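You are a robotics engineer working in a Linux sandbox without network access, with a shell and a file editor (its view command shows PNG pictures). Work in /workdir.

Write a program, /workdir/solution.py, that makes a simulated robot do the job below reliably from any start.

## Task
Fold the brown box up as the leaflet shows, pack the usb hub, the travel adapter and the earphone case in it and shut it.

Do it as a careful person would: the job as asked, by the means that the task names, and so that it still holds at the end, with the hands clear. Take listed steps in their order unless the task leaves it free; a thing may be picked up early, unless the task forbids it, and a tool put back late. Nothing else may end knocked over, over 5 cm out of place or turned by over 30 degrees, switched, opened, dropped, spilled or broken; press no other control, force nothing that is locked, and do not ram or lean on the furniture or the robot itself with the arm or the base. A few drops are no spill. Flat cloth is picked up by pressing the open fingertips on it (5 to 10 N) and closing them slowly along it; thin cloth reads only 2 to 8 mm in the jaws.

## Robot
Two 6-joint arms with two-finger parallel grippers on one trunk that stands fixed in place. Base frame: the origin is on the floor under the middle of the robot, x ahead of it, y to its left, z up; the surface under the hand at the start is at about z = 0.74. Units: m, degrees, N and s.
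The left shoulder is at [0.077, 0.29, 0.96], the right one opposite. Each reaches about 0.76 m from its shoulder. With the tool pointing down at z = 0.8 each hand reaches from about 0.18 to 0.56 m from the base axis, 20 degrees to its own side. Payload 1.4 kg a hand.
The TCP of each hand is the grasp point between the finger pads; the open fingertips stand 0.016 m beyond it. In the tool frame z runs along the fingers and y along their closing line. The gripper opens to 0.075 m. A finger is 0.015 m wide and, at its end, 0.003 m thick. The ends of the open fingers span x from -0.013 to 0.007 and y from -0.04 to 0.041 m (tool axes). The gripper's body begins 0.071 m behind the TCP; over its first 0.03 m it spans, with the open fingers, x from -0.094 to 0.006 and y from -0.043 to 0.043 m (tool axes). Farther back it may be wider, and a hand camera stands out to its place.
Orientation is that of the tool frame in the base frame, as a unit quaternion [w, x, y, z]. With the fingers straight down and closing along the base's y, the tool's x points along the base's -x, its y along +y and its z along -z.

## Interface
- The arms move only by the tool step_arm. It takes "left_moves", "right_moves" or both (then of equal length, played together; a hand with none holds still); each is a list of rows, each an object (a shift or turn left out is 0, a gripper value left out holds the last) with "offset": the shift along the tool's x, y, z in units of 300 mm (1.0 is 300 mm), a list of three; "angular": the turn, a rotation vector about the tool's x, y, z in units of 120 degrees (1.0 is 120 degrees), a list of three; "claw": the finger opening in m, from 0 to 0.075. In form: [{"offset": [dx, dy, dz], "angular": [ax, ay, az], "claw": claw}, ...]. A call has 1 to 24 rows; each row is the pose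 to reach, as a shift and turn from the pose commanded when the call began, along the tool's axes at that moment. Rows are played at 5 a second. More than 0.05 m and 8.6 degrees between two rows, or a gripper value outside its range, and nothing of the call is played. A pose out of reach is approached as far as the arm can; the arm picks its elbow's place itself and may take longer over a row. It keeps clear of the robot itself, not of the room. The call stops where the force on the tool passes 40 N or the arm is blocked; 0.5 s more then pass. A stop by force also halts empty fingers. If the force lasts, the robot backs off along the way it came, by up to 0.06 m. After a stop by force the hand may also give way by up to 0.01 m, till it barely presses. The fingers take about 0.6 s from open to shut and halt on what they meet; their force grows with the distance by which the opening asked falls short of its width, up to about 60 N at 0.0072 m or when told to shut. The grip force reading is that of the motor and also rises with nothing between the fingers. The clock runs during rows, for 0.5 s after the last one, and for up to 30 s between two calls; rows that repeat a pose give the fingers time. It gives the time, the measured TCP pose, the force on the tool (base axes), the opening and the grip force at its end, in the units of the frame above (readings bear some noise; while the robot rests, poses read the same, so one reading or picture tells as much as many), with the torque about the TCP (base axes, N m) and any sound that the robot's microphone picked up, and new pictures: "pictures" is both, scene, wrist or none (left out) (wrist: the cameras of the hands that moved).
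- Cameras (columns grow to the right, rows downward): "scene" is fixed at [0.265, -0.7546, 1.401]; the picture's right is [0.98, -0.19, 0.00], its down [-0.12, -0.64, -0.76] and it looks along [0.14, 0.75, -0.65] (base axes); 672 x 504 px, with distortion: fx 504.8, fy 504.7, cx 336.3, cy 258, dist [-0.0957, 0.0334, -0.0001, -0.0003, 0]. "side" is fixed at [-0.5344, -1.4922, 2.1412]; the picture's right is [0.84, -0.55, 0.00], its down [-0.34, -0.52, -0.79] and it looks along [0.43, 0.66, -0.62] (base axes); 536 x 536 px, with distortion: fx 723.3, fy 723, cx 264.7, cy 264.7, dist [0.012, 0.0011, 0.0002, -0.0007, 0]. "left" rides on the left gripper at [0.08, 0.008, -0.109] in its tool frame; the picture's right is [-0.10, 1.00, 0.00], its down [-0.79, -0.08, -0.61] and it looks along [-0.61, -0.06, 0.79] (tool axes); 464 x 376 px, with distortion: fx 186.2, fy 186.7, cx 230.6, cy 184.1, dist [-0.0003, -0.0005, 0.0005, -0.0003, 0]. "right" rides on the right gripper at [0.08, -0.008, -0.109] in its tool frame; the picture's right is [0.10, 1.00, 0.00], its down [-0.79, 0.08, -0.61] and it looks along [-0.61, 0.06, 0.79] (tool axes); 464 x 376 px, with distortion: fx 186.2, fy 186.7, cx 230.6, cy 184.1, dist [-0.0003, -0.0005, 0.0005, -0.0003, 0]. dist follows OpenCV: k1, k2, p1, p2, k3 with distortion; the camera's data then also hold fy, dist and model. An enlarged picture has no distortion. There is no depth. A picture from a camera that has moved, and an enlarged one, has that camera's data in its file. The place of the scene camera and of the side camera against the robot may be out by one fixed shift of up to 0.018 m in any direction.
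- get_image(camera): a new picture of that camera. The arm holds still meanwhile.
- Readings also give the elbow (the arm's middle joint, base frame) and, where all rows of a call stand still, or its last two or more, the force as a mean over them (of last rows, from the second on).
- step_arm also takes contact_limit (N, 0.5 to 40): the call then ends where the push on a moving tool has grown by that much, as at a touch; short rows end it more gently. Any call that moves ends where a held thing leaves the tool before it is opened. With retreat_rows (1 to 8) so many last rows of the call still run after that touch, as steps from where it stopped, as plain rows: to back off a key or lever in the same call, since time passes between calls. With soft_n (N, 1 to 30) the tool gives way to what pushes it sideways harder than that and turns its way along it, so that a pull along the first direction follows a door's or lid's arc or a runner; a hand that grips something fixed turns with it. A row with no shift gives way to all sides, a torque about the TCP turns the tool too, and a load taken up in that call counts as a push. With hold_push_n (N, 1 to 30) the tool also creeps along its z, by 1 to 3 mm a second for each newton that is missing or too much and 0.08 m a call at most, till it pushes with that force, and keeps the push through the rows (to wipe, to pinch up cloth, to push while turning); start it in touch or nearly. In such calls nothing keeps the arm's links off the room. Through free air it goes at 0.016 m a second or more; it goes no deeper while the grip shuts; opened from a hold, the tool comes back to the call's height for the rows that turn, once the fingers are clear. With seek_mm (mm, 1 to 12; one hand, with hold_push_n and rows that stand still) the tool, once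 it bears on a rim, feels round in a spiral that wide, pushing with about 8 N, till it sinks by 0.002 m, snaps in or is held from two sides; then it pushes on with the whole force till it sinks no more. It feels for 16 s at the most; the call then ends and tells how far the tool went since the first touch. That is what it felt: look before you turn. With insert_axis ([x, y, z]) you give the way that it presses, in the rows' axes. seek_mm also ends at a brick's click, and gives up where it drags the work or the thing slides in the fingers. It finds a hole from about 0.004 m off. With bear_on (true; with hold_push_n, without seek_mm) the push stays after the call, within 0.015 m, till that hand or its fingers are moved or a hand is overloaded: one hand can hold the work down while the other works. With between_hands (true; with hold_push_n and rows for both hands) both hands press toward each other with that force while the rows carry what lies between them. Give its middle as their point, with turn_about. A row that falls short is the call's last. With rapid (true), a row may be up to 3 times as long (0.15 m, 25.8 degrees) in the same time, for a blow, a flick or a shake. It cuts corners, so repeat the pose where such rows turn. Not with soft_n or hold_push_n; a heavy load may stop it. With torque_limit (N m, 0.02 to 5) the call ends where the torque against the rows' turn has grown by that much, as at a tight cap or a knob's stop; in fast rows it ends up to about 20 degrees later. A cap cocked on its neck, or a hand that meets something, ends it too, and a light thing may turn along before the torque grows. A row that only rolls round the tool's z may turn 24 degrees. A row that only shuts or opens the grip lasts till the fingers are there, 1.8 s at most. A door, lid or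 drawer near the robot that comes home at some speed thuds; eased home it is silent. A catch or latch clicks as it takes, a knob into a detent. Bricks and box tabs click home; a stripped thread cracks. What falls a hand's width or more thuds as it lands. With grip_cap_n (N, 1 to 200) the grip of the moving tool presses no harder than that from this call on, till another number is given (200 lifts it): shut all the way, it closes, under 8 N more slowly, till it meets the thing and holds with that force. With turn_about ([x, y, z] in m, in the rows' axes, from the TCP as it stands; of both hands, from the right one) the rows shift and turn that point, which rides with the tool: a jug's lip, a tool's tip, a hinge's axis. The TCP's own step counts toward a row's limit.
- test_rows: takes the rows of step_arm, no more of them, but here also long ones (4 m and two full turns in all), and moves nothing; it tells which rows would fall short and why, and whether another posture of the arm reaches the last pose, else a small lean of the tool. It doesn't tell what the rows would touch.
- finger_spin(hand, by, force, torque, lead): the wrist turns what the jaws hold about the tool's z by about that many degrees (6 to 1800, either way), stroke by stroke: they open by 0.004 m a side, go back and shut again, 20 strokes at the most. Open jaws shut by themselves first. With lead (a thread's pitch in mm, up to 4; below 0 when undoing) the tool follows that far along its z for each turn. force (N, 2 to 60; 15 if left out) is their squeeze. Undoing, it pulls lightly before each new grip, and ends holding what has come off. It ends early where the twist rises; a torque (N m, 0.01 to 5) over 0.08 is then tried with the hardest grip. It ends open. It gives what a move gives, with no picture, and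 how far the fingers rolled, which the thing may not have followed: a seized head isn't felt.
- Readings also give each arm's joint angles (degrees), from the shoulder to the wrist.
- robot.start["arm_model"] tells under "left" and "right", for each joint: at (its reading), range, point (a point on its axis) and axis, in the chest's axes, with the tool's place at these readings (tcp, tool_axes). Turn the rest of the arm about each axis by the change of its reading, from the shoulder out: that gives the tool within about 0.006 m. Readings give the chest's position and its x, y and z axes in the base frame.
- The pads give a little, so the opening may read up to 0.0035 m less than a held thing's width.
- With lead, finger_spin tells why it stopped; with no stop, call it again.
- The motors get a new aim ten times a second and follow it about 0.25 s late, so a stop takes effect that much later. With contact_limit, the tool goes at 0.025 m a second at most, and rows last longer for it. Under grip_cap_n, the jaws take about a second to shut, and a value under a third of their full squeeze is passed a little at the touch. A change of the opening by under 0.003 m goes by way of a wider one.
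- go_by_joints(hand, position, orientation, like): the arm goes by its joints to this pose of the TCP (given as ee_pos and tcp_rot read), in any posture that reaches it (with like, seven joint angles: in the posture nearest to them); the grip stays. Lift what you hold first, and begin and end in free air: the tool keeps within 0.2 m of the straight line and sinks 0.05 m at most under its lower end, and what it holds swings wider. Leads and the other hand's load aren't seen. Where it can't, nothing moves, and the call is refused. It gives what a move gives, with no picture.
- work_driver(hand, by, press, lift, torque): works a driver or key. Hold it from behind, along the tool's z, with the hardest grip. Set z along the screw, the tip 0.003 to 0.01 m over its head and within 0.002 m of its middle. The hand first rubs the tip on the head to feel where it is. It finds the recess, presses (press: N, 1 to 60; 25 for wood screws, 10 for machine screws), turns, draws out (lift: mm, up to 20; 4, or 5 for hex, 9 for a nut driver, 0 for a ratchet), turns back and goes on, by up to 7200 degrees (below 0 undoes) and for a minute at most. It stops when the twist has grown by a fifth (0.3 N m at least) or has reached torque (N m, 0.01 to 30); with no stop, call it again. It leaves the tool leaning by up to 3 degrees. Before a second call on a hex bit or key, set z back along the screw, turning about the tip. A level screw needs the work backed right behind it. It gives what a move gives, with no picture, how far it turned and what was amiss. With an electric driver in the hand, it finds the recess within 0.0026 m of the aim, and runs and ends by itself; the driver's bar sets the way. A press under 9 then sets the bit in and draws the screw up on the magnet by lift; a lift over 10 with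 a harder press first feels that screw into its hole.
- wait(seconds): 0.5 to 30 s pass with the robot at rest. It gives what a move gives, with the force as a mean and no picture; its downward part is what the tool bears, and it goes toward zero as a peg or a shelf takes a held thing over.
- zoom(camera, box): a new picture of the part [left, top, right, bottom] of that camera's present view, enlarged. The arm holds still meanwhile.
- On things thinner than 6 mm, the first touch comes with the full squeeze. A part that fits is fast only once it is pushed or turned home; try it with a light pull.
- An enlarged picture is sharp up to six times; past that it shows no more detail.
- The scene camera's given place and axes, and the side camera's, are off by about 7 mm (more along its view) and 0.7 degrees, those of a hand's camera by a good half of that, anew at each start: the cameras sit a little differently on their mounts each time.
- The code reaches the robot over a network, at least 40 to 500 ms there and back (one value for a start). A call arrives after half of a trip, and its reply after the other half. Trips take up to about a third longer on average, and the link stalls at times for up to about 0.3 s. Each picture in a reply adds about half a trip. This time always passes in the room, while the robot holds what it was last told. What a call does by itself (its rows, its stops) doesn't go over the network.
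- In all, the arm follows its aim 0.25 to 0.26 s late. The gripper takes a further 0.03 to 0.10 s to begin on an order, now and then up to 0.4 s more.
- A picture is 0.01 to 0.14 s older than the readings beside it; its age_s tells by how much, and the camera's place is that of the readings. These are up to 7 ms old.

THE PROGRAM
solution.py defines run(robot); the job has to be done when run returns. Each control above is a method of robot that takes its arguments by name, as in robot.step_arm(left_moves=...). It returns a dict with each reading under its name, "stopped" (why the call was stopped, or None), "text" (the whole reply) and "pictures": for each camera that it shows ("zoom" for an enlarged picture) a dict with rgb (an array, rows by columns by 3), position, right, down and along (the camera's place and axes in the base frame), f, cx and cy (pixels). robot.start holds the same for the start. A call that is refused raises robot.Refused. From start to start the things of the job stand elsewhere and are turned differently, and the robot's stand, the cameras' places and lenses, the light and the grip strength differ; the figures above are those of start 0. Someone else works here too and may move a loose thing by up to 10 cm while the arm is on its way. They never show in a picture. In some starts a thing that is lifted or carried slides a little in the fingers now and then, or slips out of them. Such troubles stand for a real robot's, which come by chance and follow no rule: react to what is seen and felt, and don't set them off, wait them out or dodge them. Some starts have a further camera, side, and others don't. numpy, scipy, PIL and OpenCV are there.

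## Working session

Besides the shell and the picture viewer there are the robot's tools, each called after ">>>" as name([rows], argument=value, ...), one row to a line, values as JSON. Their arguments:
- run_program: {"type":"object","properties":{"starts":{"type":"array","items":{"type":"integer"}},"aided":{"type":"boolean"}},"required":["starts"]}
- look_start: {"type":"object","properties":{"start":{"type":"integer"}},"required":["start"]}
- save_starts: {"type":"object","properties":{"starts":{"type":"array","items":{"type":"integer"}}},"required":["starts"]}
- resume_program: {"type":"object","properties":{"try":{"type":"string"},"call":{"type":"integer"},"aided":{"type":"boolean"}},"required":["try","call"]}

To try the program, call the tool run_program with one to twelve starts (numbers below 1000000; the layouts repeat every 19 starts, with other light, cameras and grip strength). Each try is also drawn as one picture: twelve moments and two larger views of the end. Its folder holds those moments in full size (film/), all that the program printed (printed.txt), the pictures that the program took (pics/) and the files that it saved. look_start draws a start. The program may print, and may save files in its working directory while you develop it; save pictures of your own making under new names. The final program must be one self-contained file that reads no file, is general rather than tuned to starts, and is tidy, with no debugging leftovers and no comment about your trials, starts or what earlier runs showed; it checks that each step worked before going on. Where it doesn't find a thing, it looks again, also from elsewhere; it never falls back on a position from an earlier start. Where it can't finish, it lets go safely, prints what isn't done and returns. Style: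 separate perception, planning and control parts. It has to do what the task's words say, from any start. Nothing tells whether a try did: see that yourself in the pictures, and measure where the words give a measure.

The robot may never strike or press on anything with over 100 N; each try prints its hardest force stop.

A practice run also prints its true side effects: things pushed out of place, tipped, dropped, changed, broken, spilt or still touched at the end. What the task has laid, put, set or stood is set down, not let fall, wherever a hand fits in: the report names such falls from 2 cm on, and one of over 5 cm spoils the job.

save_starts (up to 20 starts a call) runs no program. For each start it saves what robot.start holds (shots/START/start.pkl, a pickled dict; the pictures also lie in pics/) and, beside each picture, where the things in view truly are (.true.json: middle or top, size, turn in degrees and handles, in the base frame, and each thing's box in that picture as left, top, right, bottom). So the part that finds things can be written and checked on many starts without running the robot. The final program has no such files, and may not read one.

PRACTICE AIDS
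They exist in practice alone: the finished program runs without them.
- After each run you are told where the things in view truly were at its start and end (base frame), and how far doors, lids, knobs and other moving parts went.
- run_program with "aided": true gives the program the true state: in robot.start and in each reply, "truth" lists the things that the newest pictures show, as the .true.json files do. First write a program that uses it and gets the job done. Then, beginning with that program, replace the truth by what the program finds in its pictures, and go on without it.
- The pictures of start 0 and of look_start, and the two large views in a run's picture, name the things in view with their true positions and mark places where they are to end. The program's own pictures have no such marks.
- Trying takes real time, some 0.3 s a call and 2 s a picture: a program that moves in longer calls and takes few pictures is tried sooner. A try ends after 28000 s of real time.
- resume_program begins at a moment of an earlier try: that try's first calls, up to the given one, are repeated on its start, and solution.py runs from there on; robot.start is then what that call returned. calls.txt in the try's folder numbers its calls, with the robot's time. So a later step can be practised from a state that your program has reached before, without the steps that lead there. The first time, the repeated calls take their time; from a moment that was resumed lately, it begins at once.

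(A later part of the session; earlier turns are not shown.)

```bash
cd /workdir; wc -l src/*.py; cat src/a_geo.py src/b_things.py
```

```text
  215 src/a_geo.py
  146 src/b_things.py
    3 src/build.py
  407 src/c_see.py
  307 src/d_plan.py
  175 src/e_arms.py
  212 src/f_work.py
  290 src/g_fold.py
  164 src/h_job.py
 1919 total
import re
from collections import namedtuple
from contextlib import suppress
from functools import cache, partial
from itertools import islice

import cv2
import numpy as np

HANDS = ("left", "right")
SIDE = {"left": 1, "right": -1}
OTHER = {"left": "right", "right": "left"}
TABLE_Z = 0.74
MM = 0.001


# ---------------------------------------------------------------- geometry

def vec(*a):
    return np.array(a, float)


def unit(v):
    v = np.asarray(v, float)
    return v / np.linalg.norm(v)


def cross(a, b):
    return vec(a[1] * b[2] - a[2] * b[1], a[2] * b[0] - a[0] * b[2], a[0] * b[1] - a[1] * b[0])


def rot(v):
    """Rotation matrix of a rotation vector."""
    return cv2.Rodrigues(np.asarray(v, float))[0]


def rotvec(R):
    """Rotation vector of a rotation matrix."""
    v = 0.5 * vec(R[2, 1] - R[1, 2], R[0, 2] - R[2, 0], R[1, 0] - R[0, 1])
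    s, c = np.linalg.norm(v), 0.5 * (np.trace(R) - 1)
    if s > 1e-6:
        return v * np.arctan2(s, c) / s
    return v if c > 0 else cv2.Rodrigues(R)[0].ravel()


def rx(deg):
    return rot(vec(np.radians(deg), 0, 0))


def ry(deg):
    return rot(vec(0, np.radians(deg), 0))


def rz(deg):
    return rot(vec(0, 0, np.radians(deg)))


def nearest_rotation(M):
    u, _, v = np.linalg.svd(M)
    return u @ v


def from_quat(q):
    w, x, y, z = unit(q)
    return np.array([[1 - 2 * (y * y + z * z), 2 * (x * y - z * w), 2 * (x * z + y * w)],
                     [2 * (x * y + z * w), 1 - 2 * (x * x + z * z), 2 * (y * z - x * w)],
                     [2 * (x * z - y * w), 2 * (y * z + x * w), 1 - 2 * (x * x + y * y)]])


def to_quat(R):
    v = rotvec(R)
    a = np.linalg.norm(v)
    return [float(np.cos(a / 2))] + (v * 0.5 * np.sinc(a / 2 / np.pi)).tolist()


class Pose:
    """A rigid frame: origin p and axes R."""

    def __init__(self, p, R):
        self.p, self.R = np.asarray(p, float), R

    def __mul__(self, other):
        return Pose(self.p + self.R @ other.p, self.R @ other.R)

    def __call__(self, points):
        return np.asarray(points, float) @ self.R.T + self.p

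    def inv(self):
        return Pose(-self.R.T @ self.p, self.R.T)

    def shifted(self, d):
        return Pose(self.p + d, self.R)

    def toward(self, other, t):
        return Pose(self.p + (other.p - self.p) * t, self.R @ rot(rotvec(self.R.T @ other.R) * t))

    def gap(self, other):
        """Distance and angle (degrees) to another frame."""
        return np.linalg.norm(other.p - self.p), np.degrees(np.linalg.norm(rotvec(self.R.T @ other.R)))


UP = vec(0, 0, 1)
DOWN = np.diag([-1.0, 1.0, -1.0])


# ---------------------------------------------------------------- arm model

JOINTS = [0, 1, 3, 4, 5, 6]
TIP = Pose(vec(0, 0, 0.016), np.eye(3))
LEAST_ELBOW = np.radians(42)


class ArmModel:
    """Kinematics as the motors read them, and as the hand camera shows them to be."""

    # joint zeros, base shift, base tilt, sag, link lengths, camera shift, camera turn
    PRIOR = np.r_[0.02, 0.02, 0.02, 0.10, 0.05, 0.05, [0.02] * 3, [0.02] * 3,
                  0.001, 0.002, 0.006, 0.006, [0.003] * 2, [0.004] * 3, [0.006] * 3]

    def __init__(self, model, chest):
        self.zero = np.radians(np.array(model["at"])[JOINTS])
        self.limits = np.radians(np.array(model["range"])[JOINTS])
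        self.points = np.array(model["point"])[JOINTS] + chest
        self.axes = np.array([unit(a) for a in np.array(model["axis"])[JOINTS]])
        self.tool = Pose(np.array(model["tcp"]) + chest, nearest_rotation(np.array(model["tool_axes"]).T))
        self.errors = np.zeros(len(self.PRIOR))
        self.mount, self.upright = None, self.chain(np.zeros(6))

    def chain(self, q):
        """The TCP, and each joint's point and axis."""
        R, t = np.eye(3), np.zeros(3)
        points, axes = [], []
        for a, p, d in zip(self.axes, self.points, q - self.zero):
            points.append(R @ p + t)
            axes.append(R @ a)
            R = R @ rot(a * d)
            t = points[-1] - R @ p
        return Pose(t, R) * self.tool, np.array(points), np.array(axes)

    def read_tcp(self, q):
        return self.chain(q)[0]

    def true_tcp(self, q, errors=None):
        e = self.errors if errors is None else errors
        tcp, points, axes = self.chain(q)
        centres = np.array([(points[1] + points[2]) / 2, (points[2] + points[3]) / 2, points[4],
                            tcp(vec(-0.044, 0, -0.1))])
        weights = vec(13.7, 9.8, 6.9, 8.8)
        q = q + e[:6]
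        for j in range(1, 5):
            first = min(j - 1, 3)
            lever = weights[first:] @ (centres[first:] - points[j])
            q[j] += e[11 + j] * (axes[j][1] * lever[0] - axes[j][0] * lever[1])
        tcp, points, _ = self.chain(q)
        p = tcp.p + e[16] * unit(points[2] - points[1]) + e[17] * unit(points[3] - points[2])
        tilt = rot(e[9:12])
        return Pose(self.points[0] + tilt @ (p - self.points[0]) + e[6:9], tilt @ tcp.R)

    def tip(self, q):
        return self.true_tcp(q) * TIP

    def true_mount(self, errors=None):
        e = self.errors if errors is None else errors
        return Pose(self.mount.p + e[18:21], rot(e[21:24]) @ self.mount.R)

    def camera(self, q, errors=None):
        return self.true_tcp(q, errors) * self.true_mount(errors)

    def posture(self, goal):
        """The joint angles, elbow up, at which the motors read the TCP at the goal; the arm is stretched if it is too far."""
        tcp, points, axes = self.upright
        wrist = goal(tcp.inv()(vec(points[5, 0], points[0, 1], points[5, 2]))) - (*points[0, :2], points[1, 2])
        bearing = np.degrees(np.arctan2(wrist[1], wrist[0]))
        tool = rz(-bearing) @ goal.R
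        pitch = np.arctan2(tool[0, 2], tool[2, 2]) % (2 * np.pi)
        (_, _, upper), (back, _, along), link = points[2] - points[1], points[3] - points[2], points[5, 2] - points[3, 2]
        out = np.hypot(*wrist[:2]) - (points[1, 0] - points[0, 0]) - link * np.sin(pitch)
        up, fore = wrist[2] - link * np.cos(pitch), np.hypot(back, along)
        bend = np.arccos(np.clip((out ** 2 + up ** 2 - upper ** 2 - fore ** 2) / (2 * upper * fore), -1, 1))
        shoulder = np.arctan2(out, up) - np.arctan2(fore * np.sin(bend), upper + fore * np.cos(bend))
        elbow = bend - np.arctan2(back, along)
        M = ry(-np.degrees(pitch)) @ tool @ tcp.R.T
        return vec(np.radians(bearing) * axes[0, 2], shoulder, elbow, pitch - shoulder - elbow,
                   np.arctan2(axes[4, 0] * M[2, 1], M[1, 1]), np.arctan2(M[0, 2], M[0, 0]))

    def reaches(self, goal, margin=0.09):
        """Whether the fingertips get to the goal with every joint this far from its ends."""
        q = self.posture(goal * TIP.inv())
        if (np.abs(q - self.limits.mean(1)) > np.ptp(self.limits, axis=1) / 2 + 0.15).any():
            return False
        q = self.posture(goal * self.tip(q).inv() * self.read_tcp(q))
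        return q[2] > LEAST_ELBOW + margin and (np.abs(q - self.limits.mean(1)) < np.ptp(self.limits, axis=1) / 2 - margin).all()

    def solve(self, goal, q, forward=None, margin=0.0):
        """Joint angles near q that bring the fingertips (or another frame) to goal, and what is left over.

        At the end of its reach the tool rather leans than misses the place."""
        forward, lever = forward or self.tip, 0.05
        low, high = self.limits[:, 0] + margin, self.limits[:, 1] - margin
        if margin:
            low[2] = LEAST_ELBOW
        for _ in range(40):
            now = forward(q)
            miss = np.r_[goal.p - now.p, lever * rotvec(goal.R @ now.R.T)]
            if np.linalg.norm(miss) < 1e-5:
                break
            _, points, axes = self.chain(q)
            J = np.vstack([np.cross(axes, now.p - points).T, lever * axes.T])
            for _ in range(2):
                step = np.linalg.solve(J.T @ J + 1e-5 * np.eye(6), J.T @ miss)
                J = J * ~((q <= low) & (step < 0) | (q >= high) & (step > 0))
            q, last = np.clip(q + step * 0.3 / max(0.3, np.abs(step).max()), low, high), q
            if np.abs(q - last).max() < 1e-5:
                break
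        return q, np.linalg.norm(miss)
# ---------------------------------------------------------------- models of the things

def prism(outline, height):
    """Corners (m) of an outline (mm) at the bottom and at that height."""
    return np.array([[(x, y, z) for x, y in outline] for z in (0, height)]) * MM


def both_halves(half):
    return half + [(-x, y) for x, y in half[::-1]]


def rectangle(a, b):
    return both_halves([(a, b), (a, -b)])


class Panel:
    """A piece of the blank. Box frame (mm): from the middle of the floor, X to the far side, Y to the front wall."""

    def __init__(self, parent, hinge, out, outline):
        self.parent, self.hinge, self.axis = parent, vec(*hinge, 1.5) * MM, cross(vec(*out, 0), UP)
        self.corners = prism(outline, 3).reshape(-1, 3)
        points, ways = [], []
        for a, b in zip(np.array(outline), np.roll(outline, -1, 0)):
            length = np.linalg.norm(b - a)
            for s in np.linspace(3, length - 3, int(length / 5)) if length > 10 else []:
                points.append(a + (b - a) * s / length)
                ways.append(np.r_[(b - a) / length, 0])
        self.rim, self.ways = prism(points, 3), np.array(ways)
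        edge = np.array(outline, np.float32)
        grid = [(x, y) for x in np.arange(edge[:, 0].min(), edge[:, 0].max() + 1, 3, float)
                for y in np.arange(edge[:, 1].min(), edge[:, 1].max() + 1, 3, float)]
        self.skin = prism([p for p in grid if cv2.pointPolygonTest(edge, p, True) > -1.5], 3).reshape(-1, 3)


def blank_panels():
    panels = {
        "floor": Panel(None, (0, 0), (1, 0), both_halves([(81.5, 86.6), (81.5, -86.5)])),
        "front wall": Panel("floor", (0, 86.6), (0, 1), both_halves([(82.3, 137.8), (82.3, 86.6)])),
        "wall top": Panel("front wall", (0, 137.8), (0, 1), both_halves([(78.1, 144.5), (78.5, 137.8)])),
        "inner wall": Panel("wall top", (0, 144.5), (0, 1), both_halves([(75.3, 192.3), (78.1, 144.5)])),
        "back wall": Panel("floor", (0, -86.5), (0, -1), both_halves([(81, -86.5), (81, -137.4)])),
        "lid": Panel("back wall", (0, -137.4), (0, -1), both_halves([(77.2, -137.4), (77.2, -300.7)])),
        "flap": Panel("lid", (0, -300.7), (0, -1), both_halves([(71.1, -300.7), (60, -340.8)]))}
    for k, end in END.items():
        for name, parent, hinge, out, outline in [
                ("side", "floor", (81.5, 0), (1, 0), [(81.5, 83.3), (131.5, 83.3), (131.5, -83.3), (81.5, -83.3)]),
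                ("front ear", end + " side", (0, 83.3), (0, 1),
                 [(84.3, 83.3), (84.3, 142.2), (120, 142.2), (129.7, 122.4), (129.7, 83.3)]),
                ("back ear", end + " side", (0, -83.3), (0, -1),
                 [(129.7, -83.3), (129.7, -120.5), (119.7, -140.6), (84, -140.6), (84, -83.3)]),
                ("wing", "lid", (77.2, 0), (1, 0),
                 [(77.2, -143), (84.6, -144.6), (94.1, -150.7), (103.4, -160.9), (111.6, -174.4), (118.8, -189.8),
                  (118.8, -275.6), (77.2, -290.7)]),
                ("tab", "inner wall", (0, 0), (0, 1), [(27.3, 192.3), (29, 195.2), (60, 195.2), (61.5, 192.3)])]:
            panels[end + " " + name] = Panel(parent, vec(*hinge) * (k, 1), vec(*out) * (k, 1),
                                             np.array(outline) * (k, 1))
    return panels


END = {-1: "near", 1: "far"}
PANELS = blank_panels()
CREASES = [name for name in PANELS if name != "floor" and "tab" not in name]


def on_table(x, y, yaw, height=0.0):
    return Pose(vec(x, y, TABLE_Z + height), rz(yaw))


class Box:
    """What is known of the box: x, y, turn and the angle of each crease (degrees), with their covariance."""

    def __init__(self, x, y, yaw):
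        self.state = np.r_[x, y, yaw, np.zeros(len(CREASES))]
        self.cov = np.diag(np.r_[1e-8, 1e-8, 1e-4, np.full(len(CREASES), 0.1)])
        self.cases = ()

    @property
    def frame(self):
        return on_table(*self.state[:3])

    def angle(self, crease):
        return self.state[3 + CREASES.index(crease)]

    def doubt(self, crease):
        i = 3 + CREASES.index(crease)
        return np.sqrt(self.cov[i, i])

    def expect(self, crease, angle, doubt):
        i = 3 + CREASES.index(crease)
        self.cov[i], self.cov[:, i] = 0, 0
        self.state[i], self.cov[i, i] = angle, doubt ** 2

    def either(self, *cases):
        """Some creases stand in one of these ways (angles and doubt); till a picture tells, in the first."""
        self.cases = cases[1:] and cases
        angles, doubt = cases[0]
        for crease, angle in angles.items():
            self.expect(crease, angle, doubt)

    def loosen(self, shift, turn):
        least = np.maximum(1.5 ** 2 - np.diag(self.cov)[3:], 0)
        self.cov += np.diag(np.r_[shift ** 2, shift ** 2, turn ** 2, least])

    def poses(self, state=None):
        """For each panel, what takes its points from the flat blank to where they are."""
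        state = self.state if state is None else state
        angles, poses = dict(zip(CREASES, np.radians(state[3:]))), {None: on_table(*state[:3])}
        for name, panel in PANELS.items():
            R = rot(panel.axis * angles.get(name, 0))
            poses[name] = poses[panel.parent] * Pose(panel.hinge - R @ panel.hinge, R)
        return poses

    def solids(self, state=None):
        poses = self.poses(state)
        return [poses[name](panel.corners) for name, panel in PANELS.items()]


class Item:
    """A thing to pack: a block (mm) that lies at x, y and a turn.

    The part that shows its colour is given by the rounding of its corners and its insets at some heights."""

    def __init__(self, name, colour, size, rounding, insets):
        self.name, self.colour, self.size = name, colour, vec(*size)
        self.state, self.foot = None, 0.0
        self.sole = MM * np.array([(x * size[0], y * size[1], 0) for x in np.linspace(-0.5, 0.5, 9)
                                   for y in np.linspace(-0.5, 0.5, 5)])
        self.shape = MM * np.array([(u * (size[0] / 2 - rounding + r * c), v * (size[1] / 2 - rounding + r * s), z)
                                    for z, r in [(z, rounding - inset) for z, inset in insets.items()]
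                                    for c, s in ((1, 0.27), (0.73, 0.73), (0.27, 1)) for u in (-1, 1) for v in (-1, 1)])

    @property
    def frame(self):
        return on_table(*self.state, self.foot)

    @property
    def block(self):
        return self.frame(prism(rectangle(*self.size[:2] / 2), self.size[2]).reshape(-1, 3))

    def solids(self, state=None):
        return [on_table(*(self.state if state is None else state), self.foot)(self.shape)]


ITEMS = [("usb hub", "grey", (95, 32, 18), 3, {16: 0.5, 18: 1}),
         ("travel adapter", "orange", (52, 40, 28), 6, {1: 3, 4: 1, 24: 1, 27: 3}),
         ("earphone case", "green", (62, 44, 24), 13, {1: 6, 6: 0, 18: 0, 23: 6})]
```

```bash
cd /workdir; cat src/c_see.py
```

```text
# ---------------------------------------------------------------- perception

def finger_solids(opening):
    """The gripper's fingers and body as convex lumps in the tool frame."""
    finger = [(x, opening * 500 + y, z) for x, ys, z in [(8, (0, 3), 17), (-8, (0, 3), 17), (10, (0, 27), -39),
                                                         (-102, (0, 18), -39), (12, (0, 27), -62)] for y in ys]
    body = [(x, y, z) for x, wide, z in [(-5, 60, -50), (-102, 60, -50), (-5, 60, -90), (30, 25, -130)]
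            for y in (-wide, wide)]
    return [np.array(finger) * MM, np.array(finger) * (1, -1, 1) * MM, np.array(body) * MM]


class Picture:
    """A picture of a hand camera, sorted by colour. The gripper's grey and the table's blue give the white."""

    def __init__(self, shot, hand, joints, opening, model):
        self.hand, self.joints, self.model, self.patches = hand, joints, model, {}
        self.focal, self.centre = vec(shot["f"], shot.get("fy", shot["f"])), vec(shot["cx"], shot["cy"])
        lens = np.array([[self.focal[0], 0, self.centre[0]], [0, self.focal[1], self.centre[1]], [0, 0, 1]])
        self.rgb = cv2.undistort(shot["rgb"], lens, np.array(shot.get("dist", np.zeros(5)), float))
        self.shape = self.rgb.shape[:2]
        self.clear = cv2.erode(1 - self.draw(finger_solids(opening), model.mount), np.ones((9, 9)), borderValue=0) > 0
        soft = np.log(cv2.GaussianBlur(self.rgb.astype(np.float32), (0, 0), 1.0) + 2)
        warm, green = soft[..., 0] - soft[..., 2], soft[..., 1] - (soft[..., 0] + soft[..., 2]) / 2
        lit = self.clear & (soft.mean(-1) > np.log(15))
        u, v = self.centre.astype(int)
        grey = np.median(warm[v + 115:v + 180, u - 35:u + 35])
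        blue = lit & (warm < grey - 0.2)
        if blue.sum() < 2000:
            warm, green = warm - grey + 0.35, green - 0.07
        else:
            warm, green = warm - np.median(warm[blue]), green - np.median(green[blue])
        plain = lit & (np.abs(green) < 0.16)
        light = cv2.GaussianBlur(self.rgb.mean(-1, dtype=np.float32), (0, 0), 0.7)
        self.lines = light < 0.72 * cv2.morphologyEx(light, cv2.MORPH_CLOSE, np.ones((9, 9)))
        self.masks = {"table": plain & (warm < 0.17), "grey": plain & (warm >= 0.17) & (warm < 0.53),
                      "card": plain & (warm >= 0.53) & (warm < 1.2), "orange": lit & (warm > 1.25),
                      "green": lit & (green > 0.22) & (warm < 0.6)}

    @property
    def camera(self):
        return self.model.camera(self.joints)

    def pixels(self, points, camera):
        local = (points - camera.p) @ camera.R
        return local[..., :2] / np.maximum(local[..., 2:], 1e-3) * self.focal + self.centre

    def ground(self, pixels, height=0.0):
        """Where the rays through these pixels meet the level at that height over the table."""
        camera = self.camera
        rays = np.c_[(np.atleast_2d(pixels) - self.centre) / self.focal, np.ones(len(np.atleast_2d(pixels)))] @ camera.R.T
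        return camera.p + rays * ((TABLE_Z + height - camera.p[2]) / np.minimum(rays[:, 2], -1e-3))[:, None]

    def draw(self, solids, camera, scale=1.0):
        """The silhouette of convex solids."""
        mask = np.zeros([int(n * scale) for n in self.shape], np.uint8)
        for solid in solids:
            depth = (solid - camera.p) @ camera.R[:, 2] - 0.02
            if depth.max() <= 0:
                continue
            if depth.min() <= 0:
                a, b, da, db = solid[depth > 0, None], solid[depth <= 0], depth[depth > 0, None], depth[depth <= 0]
                solid = np.vstack([a[:, 0], (a + (b - a) * (da / (da - db))[..., None]).reshape(-1, 3)])
            corners = np.round(((self.pixels(solid, camera) + 0.5) * scale - 0.5) * 8).astype(np.int32)
            cv2.fillConvexPoly(mask, cv2.convexHull(corners), 1, shift=3)
        return mask

    def filled(self, colour):
        """The patches of a colour without thin fringes and without small holes."""
        if colour not in self.patches:
            mask = self.masks[colour].view(np.uint8)
            if colour == "grey":
                card = cv2.morphologyEx(self.masks["card"].view(np.uint8), cv2.MORPH_OPEN, np.ones((3, 3)))
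                mask = mask & (1 - cv2.dilate(card, np.ones((3, 3))))
            rims, nesting = cv2.findContours(cv2.morphologyEx(mask, cv2.MORPH_OPEN, np.ones((3, 3))),
                                             cv2.RETR_CCOMP, cv2.CHAIN_APPROX_SIMPLE)
            holes = [r for i, r in enumerate(rims) if nesting[0, i, 3] >= 0 and cv2.contourArea(r) < 500]
            mask = cv2.drawContours(mask.copy(), holes, -1, 1, cv2.FILLED)
            self.patches[colour] = cv2.morphologyEx(mask, cv2.MORPH_CLOSE, np.ones((5, 5)))
        return self.patches[colour]

    def votes(self, colour, against, scale):
        """For each pixel, what speaks for and against its belonging to a thing of that colour."""
        mine = self.masks[colour] if colour == "card" else self.filled(colour)
        votes = np.where(mine, 1, -sum(self.masks[c] for c in against).astype(np.float32))
        return cv2.resize(votes, [int(n * scale) for n in self.shape[::-1]], interpolation=cv2.INTER_AREA) / scale ** 2


def sample(image, pixels):
    pixels = np.clip(pixels, -1e4, 1e4).astype(np.float32)
    return cv2.remap(image, pixels[..., 0], pixels[..., 1], cv2.INTER_LINEAR)


def climb(score, start, steps, least):
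    """Pattern search for the best score; each step is halved till it is below its least."""
    best, value, steps = np.array(start, float), score(start), np.array(steps, float)
    for _ in range(40):
        moving = np.flatnonzero(steps >= least)
        if not len(moving):
            break
        before = value
        for i in moving:
            for sign in (1, -1):
                trial = best.copy()
                trial[i] += sign * steps[i]
                got = score(trial)
                if got > value:
                    best, value = trial, got
                    break
        if value == before:
            steps /= 2
    return best, value


def overlap(thing, pictures, colour, against, scale):
    """A function that tells how well the thing, in a given state, covers its colour in these pictures."""
    views = [(p, p.camera, p.votes(colour, against, scale)) for p in pictures]

    def score(state):
        solids = thing.solids(state)
        return sum(float(np.vdot(votes, p.draw(solids, camera, scale))) for p, camera, votes in views)
    return score


def search_box(box, pictures, reach, turn):
    """Put the box where its silhouette matches best, within that shift and turn of its present place."""
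    score = overlap(box, pictures, "card", ["table", "grey"], 0.25)
    shifts, flat = np.arange(-reach, reach + 1e-6, 0.05), np.zeros(len(CREASES))
    seeds = [box.state + np.r_[x, y, yaw, flat] for x in shifts[np.abs(shifts) < 0.13] for y in shifts
             for yaw in np.arange(-turn, turn + 1, 20)]
    tops = sorted(seeds, key=score)[-3:]
    box.state = max((climb(score, s, np.r_[0.02, 0.02, 8, flat], np.r_[0.002, 0.002, 0.8, flat + 1]) for s in tops),
                    key=lambda found: found[1])[0]


def card_outline(picture, poses, camera):
    """Points of the panels' rims that lie on the silhouette: place, way out in the picture and panel."""
    rims = np.concatenate([poses[n](p.rim) for n, p in PANELS.items()], 1)
    ways = np.concatenate([p.ways @ poses[n].R.T for n, p in PANELS.items()])
    owner = np.concatenate([np.full(len(p.ways), i) for i, p in enumerate(PANELS.values())])
    mask = picture.draw([poses[n](p.corners) for n, p in PANELS.items()], camera, 3)
    at = picture.pixels(rims, camera)
    along = picture.pixels(rims[0] + ways * MM, camera) - at[0]
    length = np.linalg.norm(along, axis=1)
    usable = (length > 0.2) & ((rims[0] - camera.p) @ camera.R[:, 2] > 0.04)
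    found, rows = [], np.arange(len(ways))
    for sign in (1, -1):
        out = sign * along[:, ::-1] * (1, -1) / (length[:, None] + 1e-9)
        face = (((at[1] - at[0]) * out).sum(1) > 0).astype(int)
        beyond = at[face, rows][:, None] + out[:, None] * vec(0.9, 2.5, 4.5)[:, None]
        keep = usable & ~sample(mask, beyond * 3 + 1).any(1) & sample(picture.clear.view(np.uint8), beyond).all(1)
        found.append((rims[face, rows][keep], out[keep], owner[keep]))
    return [np.concatenate(part) for part in zip(*found)]


def card_edges(picture, at, out, radius):
    """How far along each way out the card gives way to the table (pixels), whether it does, and whether that is in view."""
    steps, side = np.arange(-radius - 4, radius + 4.1, 0.5), 8
    line = at[:, None] + out[:, None] * steps[:, None]
    card, table = (sample(picture.masks[c].astype(np.float32), line) for c in ("card", "table"))
    colour = sample(cv2.GaussianBlur(picture.rgb.astype(np.float32), (0, 0), 0.6), line)
    warm = np.log((colour[..., 0] + 2) / (colour[..., 2] + 2))
    seen = (card + table > 0.5)[:, [len(steps) // 2 - side, len(steps) // 2 + side]].all(1)
    fits = (card[:, :-2 * side] > 0.5) & (table[:, 2 * side:] > 0.5)
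    drop = (warm[:, side - 2:-side - 2] - warm[:, side + 2:2 - side]) * (1 - 0.4 * np.abs(steps[side:-side]) / radius)
    first = np.where(fits, drop, 0).argmax(1)
    rows = np.arange(len(at))
    run = colour[rows[:, None], first[:, None] + np.arange(2 * side + 1)]
    inner = run[:, :3].sum(1)
    blue = run[..., 2] - run[..., 0] * (inner[:, 2:] + 1) / (inner[:, :1] + 1)
    share = np.clip(blue / np.maximum(blue[:, -4:].mean(1, keepdims=True), 1), -0.2, 1.2)
    return steps[first + 2 * side] + 0.25 - 0.5 * share.sum(1), fits[rows, first] & (drop[rows, first] > 0.12), seen


def fit_box(box, picture, camera, camera_doubt, radii):
    """Fit the box's state and the camera to the card's edges.

    Gives the state, the camera, their joint covariance, the edges that agree and their share of those expected."""
    state, n = box.state.copy(), len(box.state)
    prior = np.zeros((n + 6, n + 6))
    prior[:n, :n], prior[n:, n:] = np.linalg.inv(box.cov), np.diag(np.repeat(camera_doubt, 3) ** -2.0)
    moved, first, information, agree, share = np.zeros(n + 6), camera, prior, 0, 0.0
    for radius in radii:
        poses = box.poses(state)
        points, out, owner = card_outline(picture, poses, camera)
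        if len(points) < 10:
            break
        at = picture.pixels(points, camera)
        miss, ok, seen = card_edges(picture, at, out, radius)
        pull = np.stack([((picture.pixels(points + 1e-5 * e, camera) - at) * out).sum(1) / 1e-5 for e in np.eye(3)], 1)
        J = np.zeros((len(points), n + 6))
        J[:, :2], J[:, 2] = pull[:, :2], np.radians(np.cross(points - poses[None].p, pull)[:, 2])
        for i, name in enumerate(PANELS):
            mine = owner == i
            while mine.any() and name:
                panel = PANELS[name]
                if name in CREASES:
                    torque = np.cross(points[mine] - poses[name](panel.hinge), pull[mine])
                    J[mine, 3 + CREASES.index(name)] = np.radians(torque @ (poses[name].R @ panel.axis))
                name = panel.parent
        J[:, n:n + 3], J[:, n + 3:] = -pull, -np.cross(points - camera.p, pull)
        step = np.zeros(n + 6)
        for _ in range(4):
            weight = ok / (1 + ((miss - J @ step) / max(0.6, radius / 4)) ** 2) / max(1.0, radius / 3) ** 2
            information = prior + J.T @ (J * weight[:, None])
            step = np.linalg.solve(information, J.T @ (weight * miss) - prior @ moved)
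        moved += step
        state, camera = box.state + moved[:n], Pose(first.p + moved[n:n + 3], rot(moved[n + 3:]) @ first.R)
        agree = int((ok & (np.abs(miss - J @ step) < 1.2)).sum())
        share = agree / max((ok | seen).sum(), len(points) / 2)
    return state, camera, np.linalg.inv(information), agree, share


def track_box(box, picture):
    """Bring what is known of the box up to date from a picture. False if the box isn't made out in it."""
    cover, cases, still = overlap(box, [picture], "card", ["table"], 0.5), box.cases, np.zeros(len(CREASES))

    def match(case):
        box.either(case)
        return climb(cover, box.state, np.r_[0.006, 0.006, 2, still], np.r_[0.003, 0.003, 1, still + 1])[1]
    if cases:
        box.either(max(cases, key=match))
    before = box.state.copy()
    spread = np.sqrt(np.diag(box.cov))
    doubtful = spread > np.r_[0, 0, 0, still + 4]

    def score(state):
        return cover(state) - 25 * (((state - before) / spread) ** 2).sum()
    for lost in (False, True):
        if lost:
            search_box(box, [picture], 0.1, 20)
            before[:3], kept = box.state[:3], before[:3].copy()
        state = before.copy()
        for _ in range(2):
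            for i in np.flatnonzero(doubtful[3:]) + 3:
                trials = np.tile(state, (25, 1))
                least = -75 if CREASES[i - 3].endswith(" ear") else -10
                trials[:, i] = np.clip(before[i] + np.linspace(-3, 3, 25) * spread[i], least, 130)
                state = max(trials, key=score)
            state = climb(score, state, doubtful * np.r_[0.004, 0.004, 1.5, still + 3], np.r_[0.002, 0.002, 0.7, still + 1.5])[0]
        box.state = state
        state, _, cov, agree, share = fit_box(box, picture, picture.camera, (0.001, 0.005), (8, 5, 3, 2, 2))
        if agree >= 30 and share >= 0.5:
            box.state, box.cov = state, cov[:len(state), :len(state)]
            return True
        box.state = before.copy()
    box.state[:3] = kept
    if cases:
        box.either(*cases)
    return False


def sight_blank(picture, guess, lost):
    """Where the camera is against the flat blank, with the weights of that; None if the blank isn't made out."""
    box = Box(*guess)
    search_box(box, [picture], 0.3 if lost else 0, 40 if lost else 0)
    _, camera, cov, agree, share = fit_box(box, picture, picture.camera, (0.02, 0.1), (16, 12, 8, 5, 3, 2, 2))
    if agree < 40 or share < 0.5:
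        return None
    turn = np.kron(np.eye(2), box.frame.R.T)
    cov = 0.16 * turn @ cov[-6:, -6:] @ turn.T + np.diag(np.repeat([0.0003, 0.001], 3) ** 2)
    return box.frame.inv() * camera, np.linalg.cholesky(np.linalg.inv(cov)).T, box.state[:3]


class Calibration:
    """Learns the errors of both arms from their cameras' sights of the flat blank."""

    def __init__(self, models):
        self.models, self.sights, self.places = models, [], []

    def misfit(self, sight, errors, place):
        hand, joints, seen, weights, _ = sight
        camera = on_table(*place).inv() * self.models[hand].camera(joints, errors)
        return weights @ np.r_[seen.p - camera.p, rotvec(seen.R @ camera.R.T)]

    def solve(self, rounds):
        n = len(ArmModel.PRIOR)
        scale = np.r_[ArmModel.PRIOR, ArmModel.PRIOR, np.tile([1, 1, 100], len(self.places))]
        for _ in range(rounds):
            x = np.concatenate([self.models[h].errors for h in HANDS] + self.places)
            A = np.diag(1 / scale ** 2)
            b = -A @ np.where(np.arange(len(x)) < 2 * n, x, 0)
            misses = [self.misfit(s, self.models[s[0]].errors, self.places[s[4]]) for s in self.sights]
            usual = max(12.0, 2 * np.median([m @ m for m in misses]))
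            for sight, miss in zip(self.sights, misses):
                mine = np.r_[HANDS.index(sight[0]) * n + np.arange(n), 2 * n + 3 * sight[4] + np.arange(3)]
                J = np.stack([(self.misfit(sight, *np.split(x[mine] + 1e-6 * e, [n])) - miss) / 1e-6
                              for e in np.eye(n + 3)], 1)
                trust = 1 / (1 + miss @ miss / usual) if len(self.sights) > 6 and rounds > 2 else 1
                A[np.ix_(mine, mine)] += trust * J.T @ J
                b[mine] -= trust * J.T @ miss
            x += np.linalg.solve(A, b)
            self.models["left"].errors, self.models["right"].errors = x[:n], x[n:2 * n]
            self.places = list(x[2 * n:].reshape(-1, 3))

    def learn(self, pictures, guess=None):
        """Add pictures of the blank lying at one place. Gives that place, if both hands have seen it."""
        epoch, seen = len(self.places), {h: 0 for h in HANDS}
        for picture in sorted(pictures, key=lambda p: -p.masks["card"].sum()):
            hand, known = picture.hand, len(self.places) > epoch
            lost = guess is None and not seen[hand]
            found = sight_blank(picture, self.places[epoch] if known else (0.37, 0.05, 0) if lost else guess, lost)
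            if found:
                self.places += [] if known else [found[2]]
                self.sights.append((hand, picture.joints, *found[:2], epoch))
                seen[hand] += 1
                if seen[hand] < 3 and not epoch:
                    self.solve(2)
        if not any(seen.values()):
            return None
        self.solve(4)
        return self.places[epoch] if all(seen.values()) else None


def find_item(item, pictures, floor, near=None):
    """Fit the item to the patches of its colour; floor(x, y) tells what it stands on. True if it is there."""
    against = [c for c in ("table", "card", "grey", "orange", "green") if c != item.colour]
    seeds = []
    for picture in pictures:
        patches = cv2.morphologyEx(picture.filled(item.colour), cv2.MORPH_OPEN, np.ones((5, 5)))
        _, _, stats, middles = cv2.connectedComponentsWithStats(patches)
        for area, middle in zip(stats[1:, cv2.CC_STAT_AREA], middles[1:]):
            spot = picture.ground(middle, item.shape[:, 2].mean())[0]
            size = area * ((spot - picture.camera.p) @ picture.camera.R[:, 2] / picture.focal[0] / MM) ** 2
            if (0.2 < size / item.size[0] / item.size[1] < 4 and 0.15 < spot[0] < 0.72 and abs(spot[1]) < 0.58
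                    and (near is None or np.linalg.norm(spot[:2] - near[:2]) < 0.16)
                    and all(np.linalg.norm(spot[:2] - s) > 0.025 for s in seeds)):
                seeds.append(spot[:2])
    score, found, foot = overlap(item, pictures, item.colour, against, 0.5), [], item.foot
    for seed in seeds:
        item.foot = floor(*seed)
        state = max((np.r_[seed, yaw] for yaw in range(0, 180, 30)), key=score)
        state = climb(score, state, (0.008, 0.008, 12), (0.003, 0.003, 4))[0]
        found.append((likeness(item, state, pictures), state))
    if not found or max(f[0] for f in found) < 0.5:
        item.foot = foot
        return False
    state = max(found, key=lambda f: f[0])[1]
    item.foot = floor(*state[:2])
    score = overlap(item, pictures, item.colour, against, 1)
    item.state = max((climb(score, state + (0, 0, turn), (0.002, 0.002, 10), (0.0004, 0.0004, 1))
                      for turn in (0, 60, 120)), key=lambda fit: fit[1])[0]
    return True


def confirm_item(item, pictures):
    """Refit the item close to where it was. False if it isn't seen there."""
    against = [c for c in ("table", "card", "grey", "orange", "green") if c != item.colour]
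    state = climb(overlap(item, pictures, item.colour, against, 1), item.state, (0.003, 0.003, 4), (0.0004, 0.0004, 1))[0]
    if likeness(item, state, pictures) < 0.55:
        return False
    item.state = state
    return True


def likeness(item, state, pictures):
    """The share of the item's colour within its silhouette, less that round about it. The hub has blue ports."""
    inside, around, ports = np.zeros((3, 2))
    for picture in pictures:
        body, mine = picture.draw(item.solids(state), picture.camera), picture.filled(item.colour) > 0
        width = 2 * int(np.sqrt(body.sum()) / 6) + 7
        ring = cv2.dilate(body, np.ones((width, width))) > cv2.dilate(body, np.ones((5, 5)))
        for total, part, has in ((inside, body > 0, mine), (around, ring, mine),
                                 (ports, body > 0, mine & picture.masks["table"])):
            total += (part & picture.clear & has).sum(), (part & picture.clear).sum()
    blank = max(0.0, 0.3 - 10 * ports[0] / (ports[1] + 1)) if item.colour == "grey" else 0
    return inside[0] / (inside[1] + 30) - around[0] / (around[1] + 1) - blank


class TableMap:
    """Where the table is bare, as a grid over x and y."""

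    CELL, CORNER, SHAPE = 0.0025, vec(0.1, -0.7), (300, 560)

    def __init__(self):
        self.points = np.dstack([np.indices(self.SHAPE).transpose(1, 2, 0) * self.CELL + self.CORNER,
                                 np.full(self.SHAPE, TABLE_Z)])
        self.bare, self.other = np.zeros(self.SHAPE), np.zeros(self.SHAPE)

    def add(self, picture, things):
        """Count in a picture. What the known things cover in it tells nothing; the places under them are bare."""
        camera = picture.camera
        covered = cv2.dilate(picture.draw([s for t in things for s in t.solids()], camera), np.ones((9, 9))) > 0
        table = picture.masks["table"] & ~(cv2.dilate(picture.lines.view(np.uint8), np.ones((3, 3))) > 0)
        at, rays = picture.pixels(self.points, camera), self.points - camera.p
        weight = (rays @ camera.R[:, 2] > 0.03) * np.abs(rays[..., 2]) / np.linalg.norm(rays, axis=-1) ** 3
        self.bare += weight * sample((table & ~covered).astype(np.float32), at)
        self.other += weight * sample((picture.clear & ~table & ~covered).astype(np.float32), at)

    def cells(self, points):
        index = np.round((np.asarray(points)[..., :2] - self.CORNER) / self.CELL).astype(int)
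        return tuple(np.moveaxis(np.clip(index, 0, np.array(self.SHAPE) - 1), -1, 0))

    def cover(self, solids):
        mask = np.zeros(self.SHAPE, np.uint8)
        for solid in solids:
            corners = np.round((solid[:, 1::-1] - self.CORNER[::-1]) / self.CELL * 8).astype(np.int32)
            cv2.fillConvexPoly(mask, cv2.convexHull(corners), 1, shift=3)
        return mask

    def finish(self, things):
        under = cv2.dilate(self.cover([s for t in things for s in t.solids()]), np.ones((17, 17))) > 0
        taken = ~np.where(self.bare + self.other > 0.5, self.bare > 0.6 * self.other, under)
        _, labels, stats, _ = cv2.connectedComponentsWithStats(taken.view(np.uint8))
        self.free = ~taken | (stats[labels, cv2.CC_STAT_AREA] < 150)
        depth = cv2.distanceTransform((~self.free).view(np.uint8), cv2.DIST_L2, 3) * self.CELL
        self.heights = np.where(self.free, 0, np.minimum(0.015 + 2 * depth, 0.3)).astype(np.float32)
        self.heights[self.points[..., 0] < 0.5] = np.minimum(self.heights, 0.03)[self.points[..., 0] < 0.5]
```

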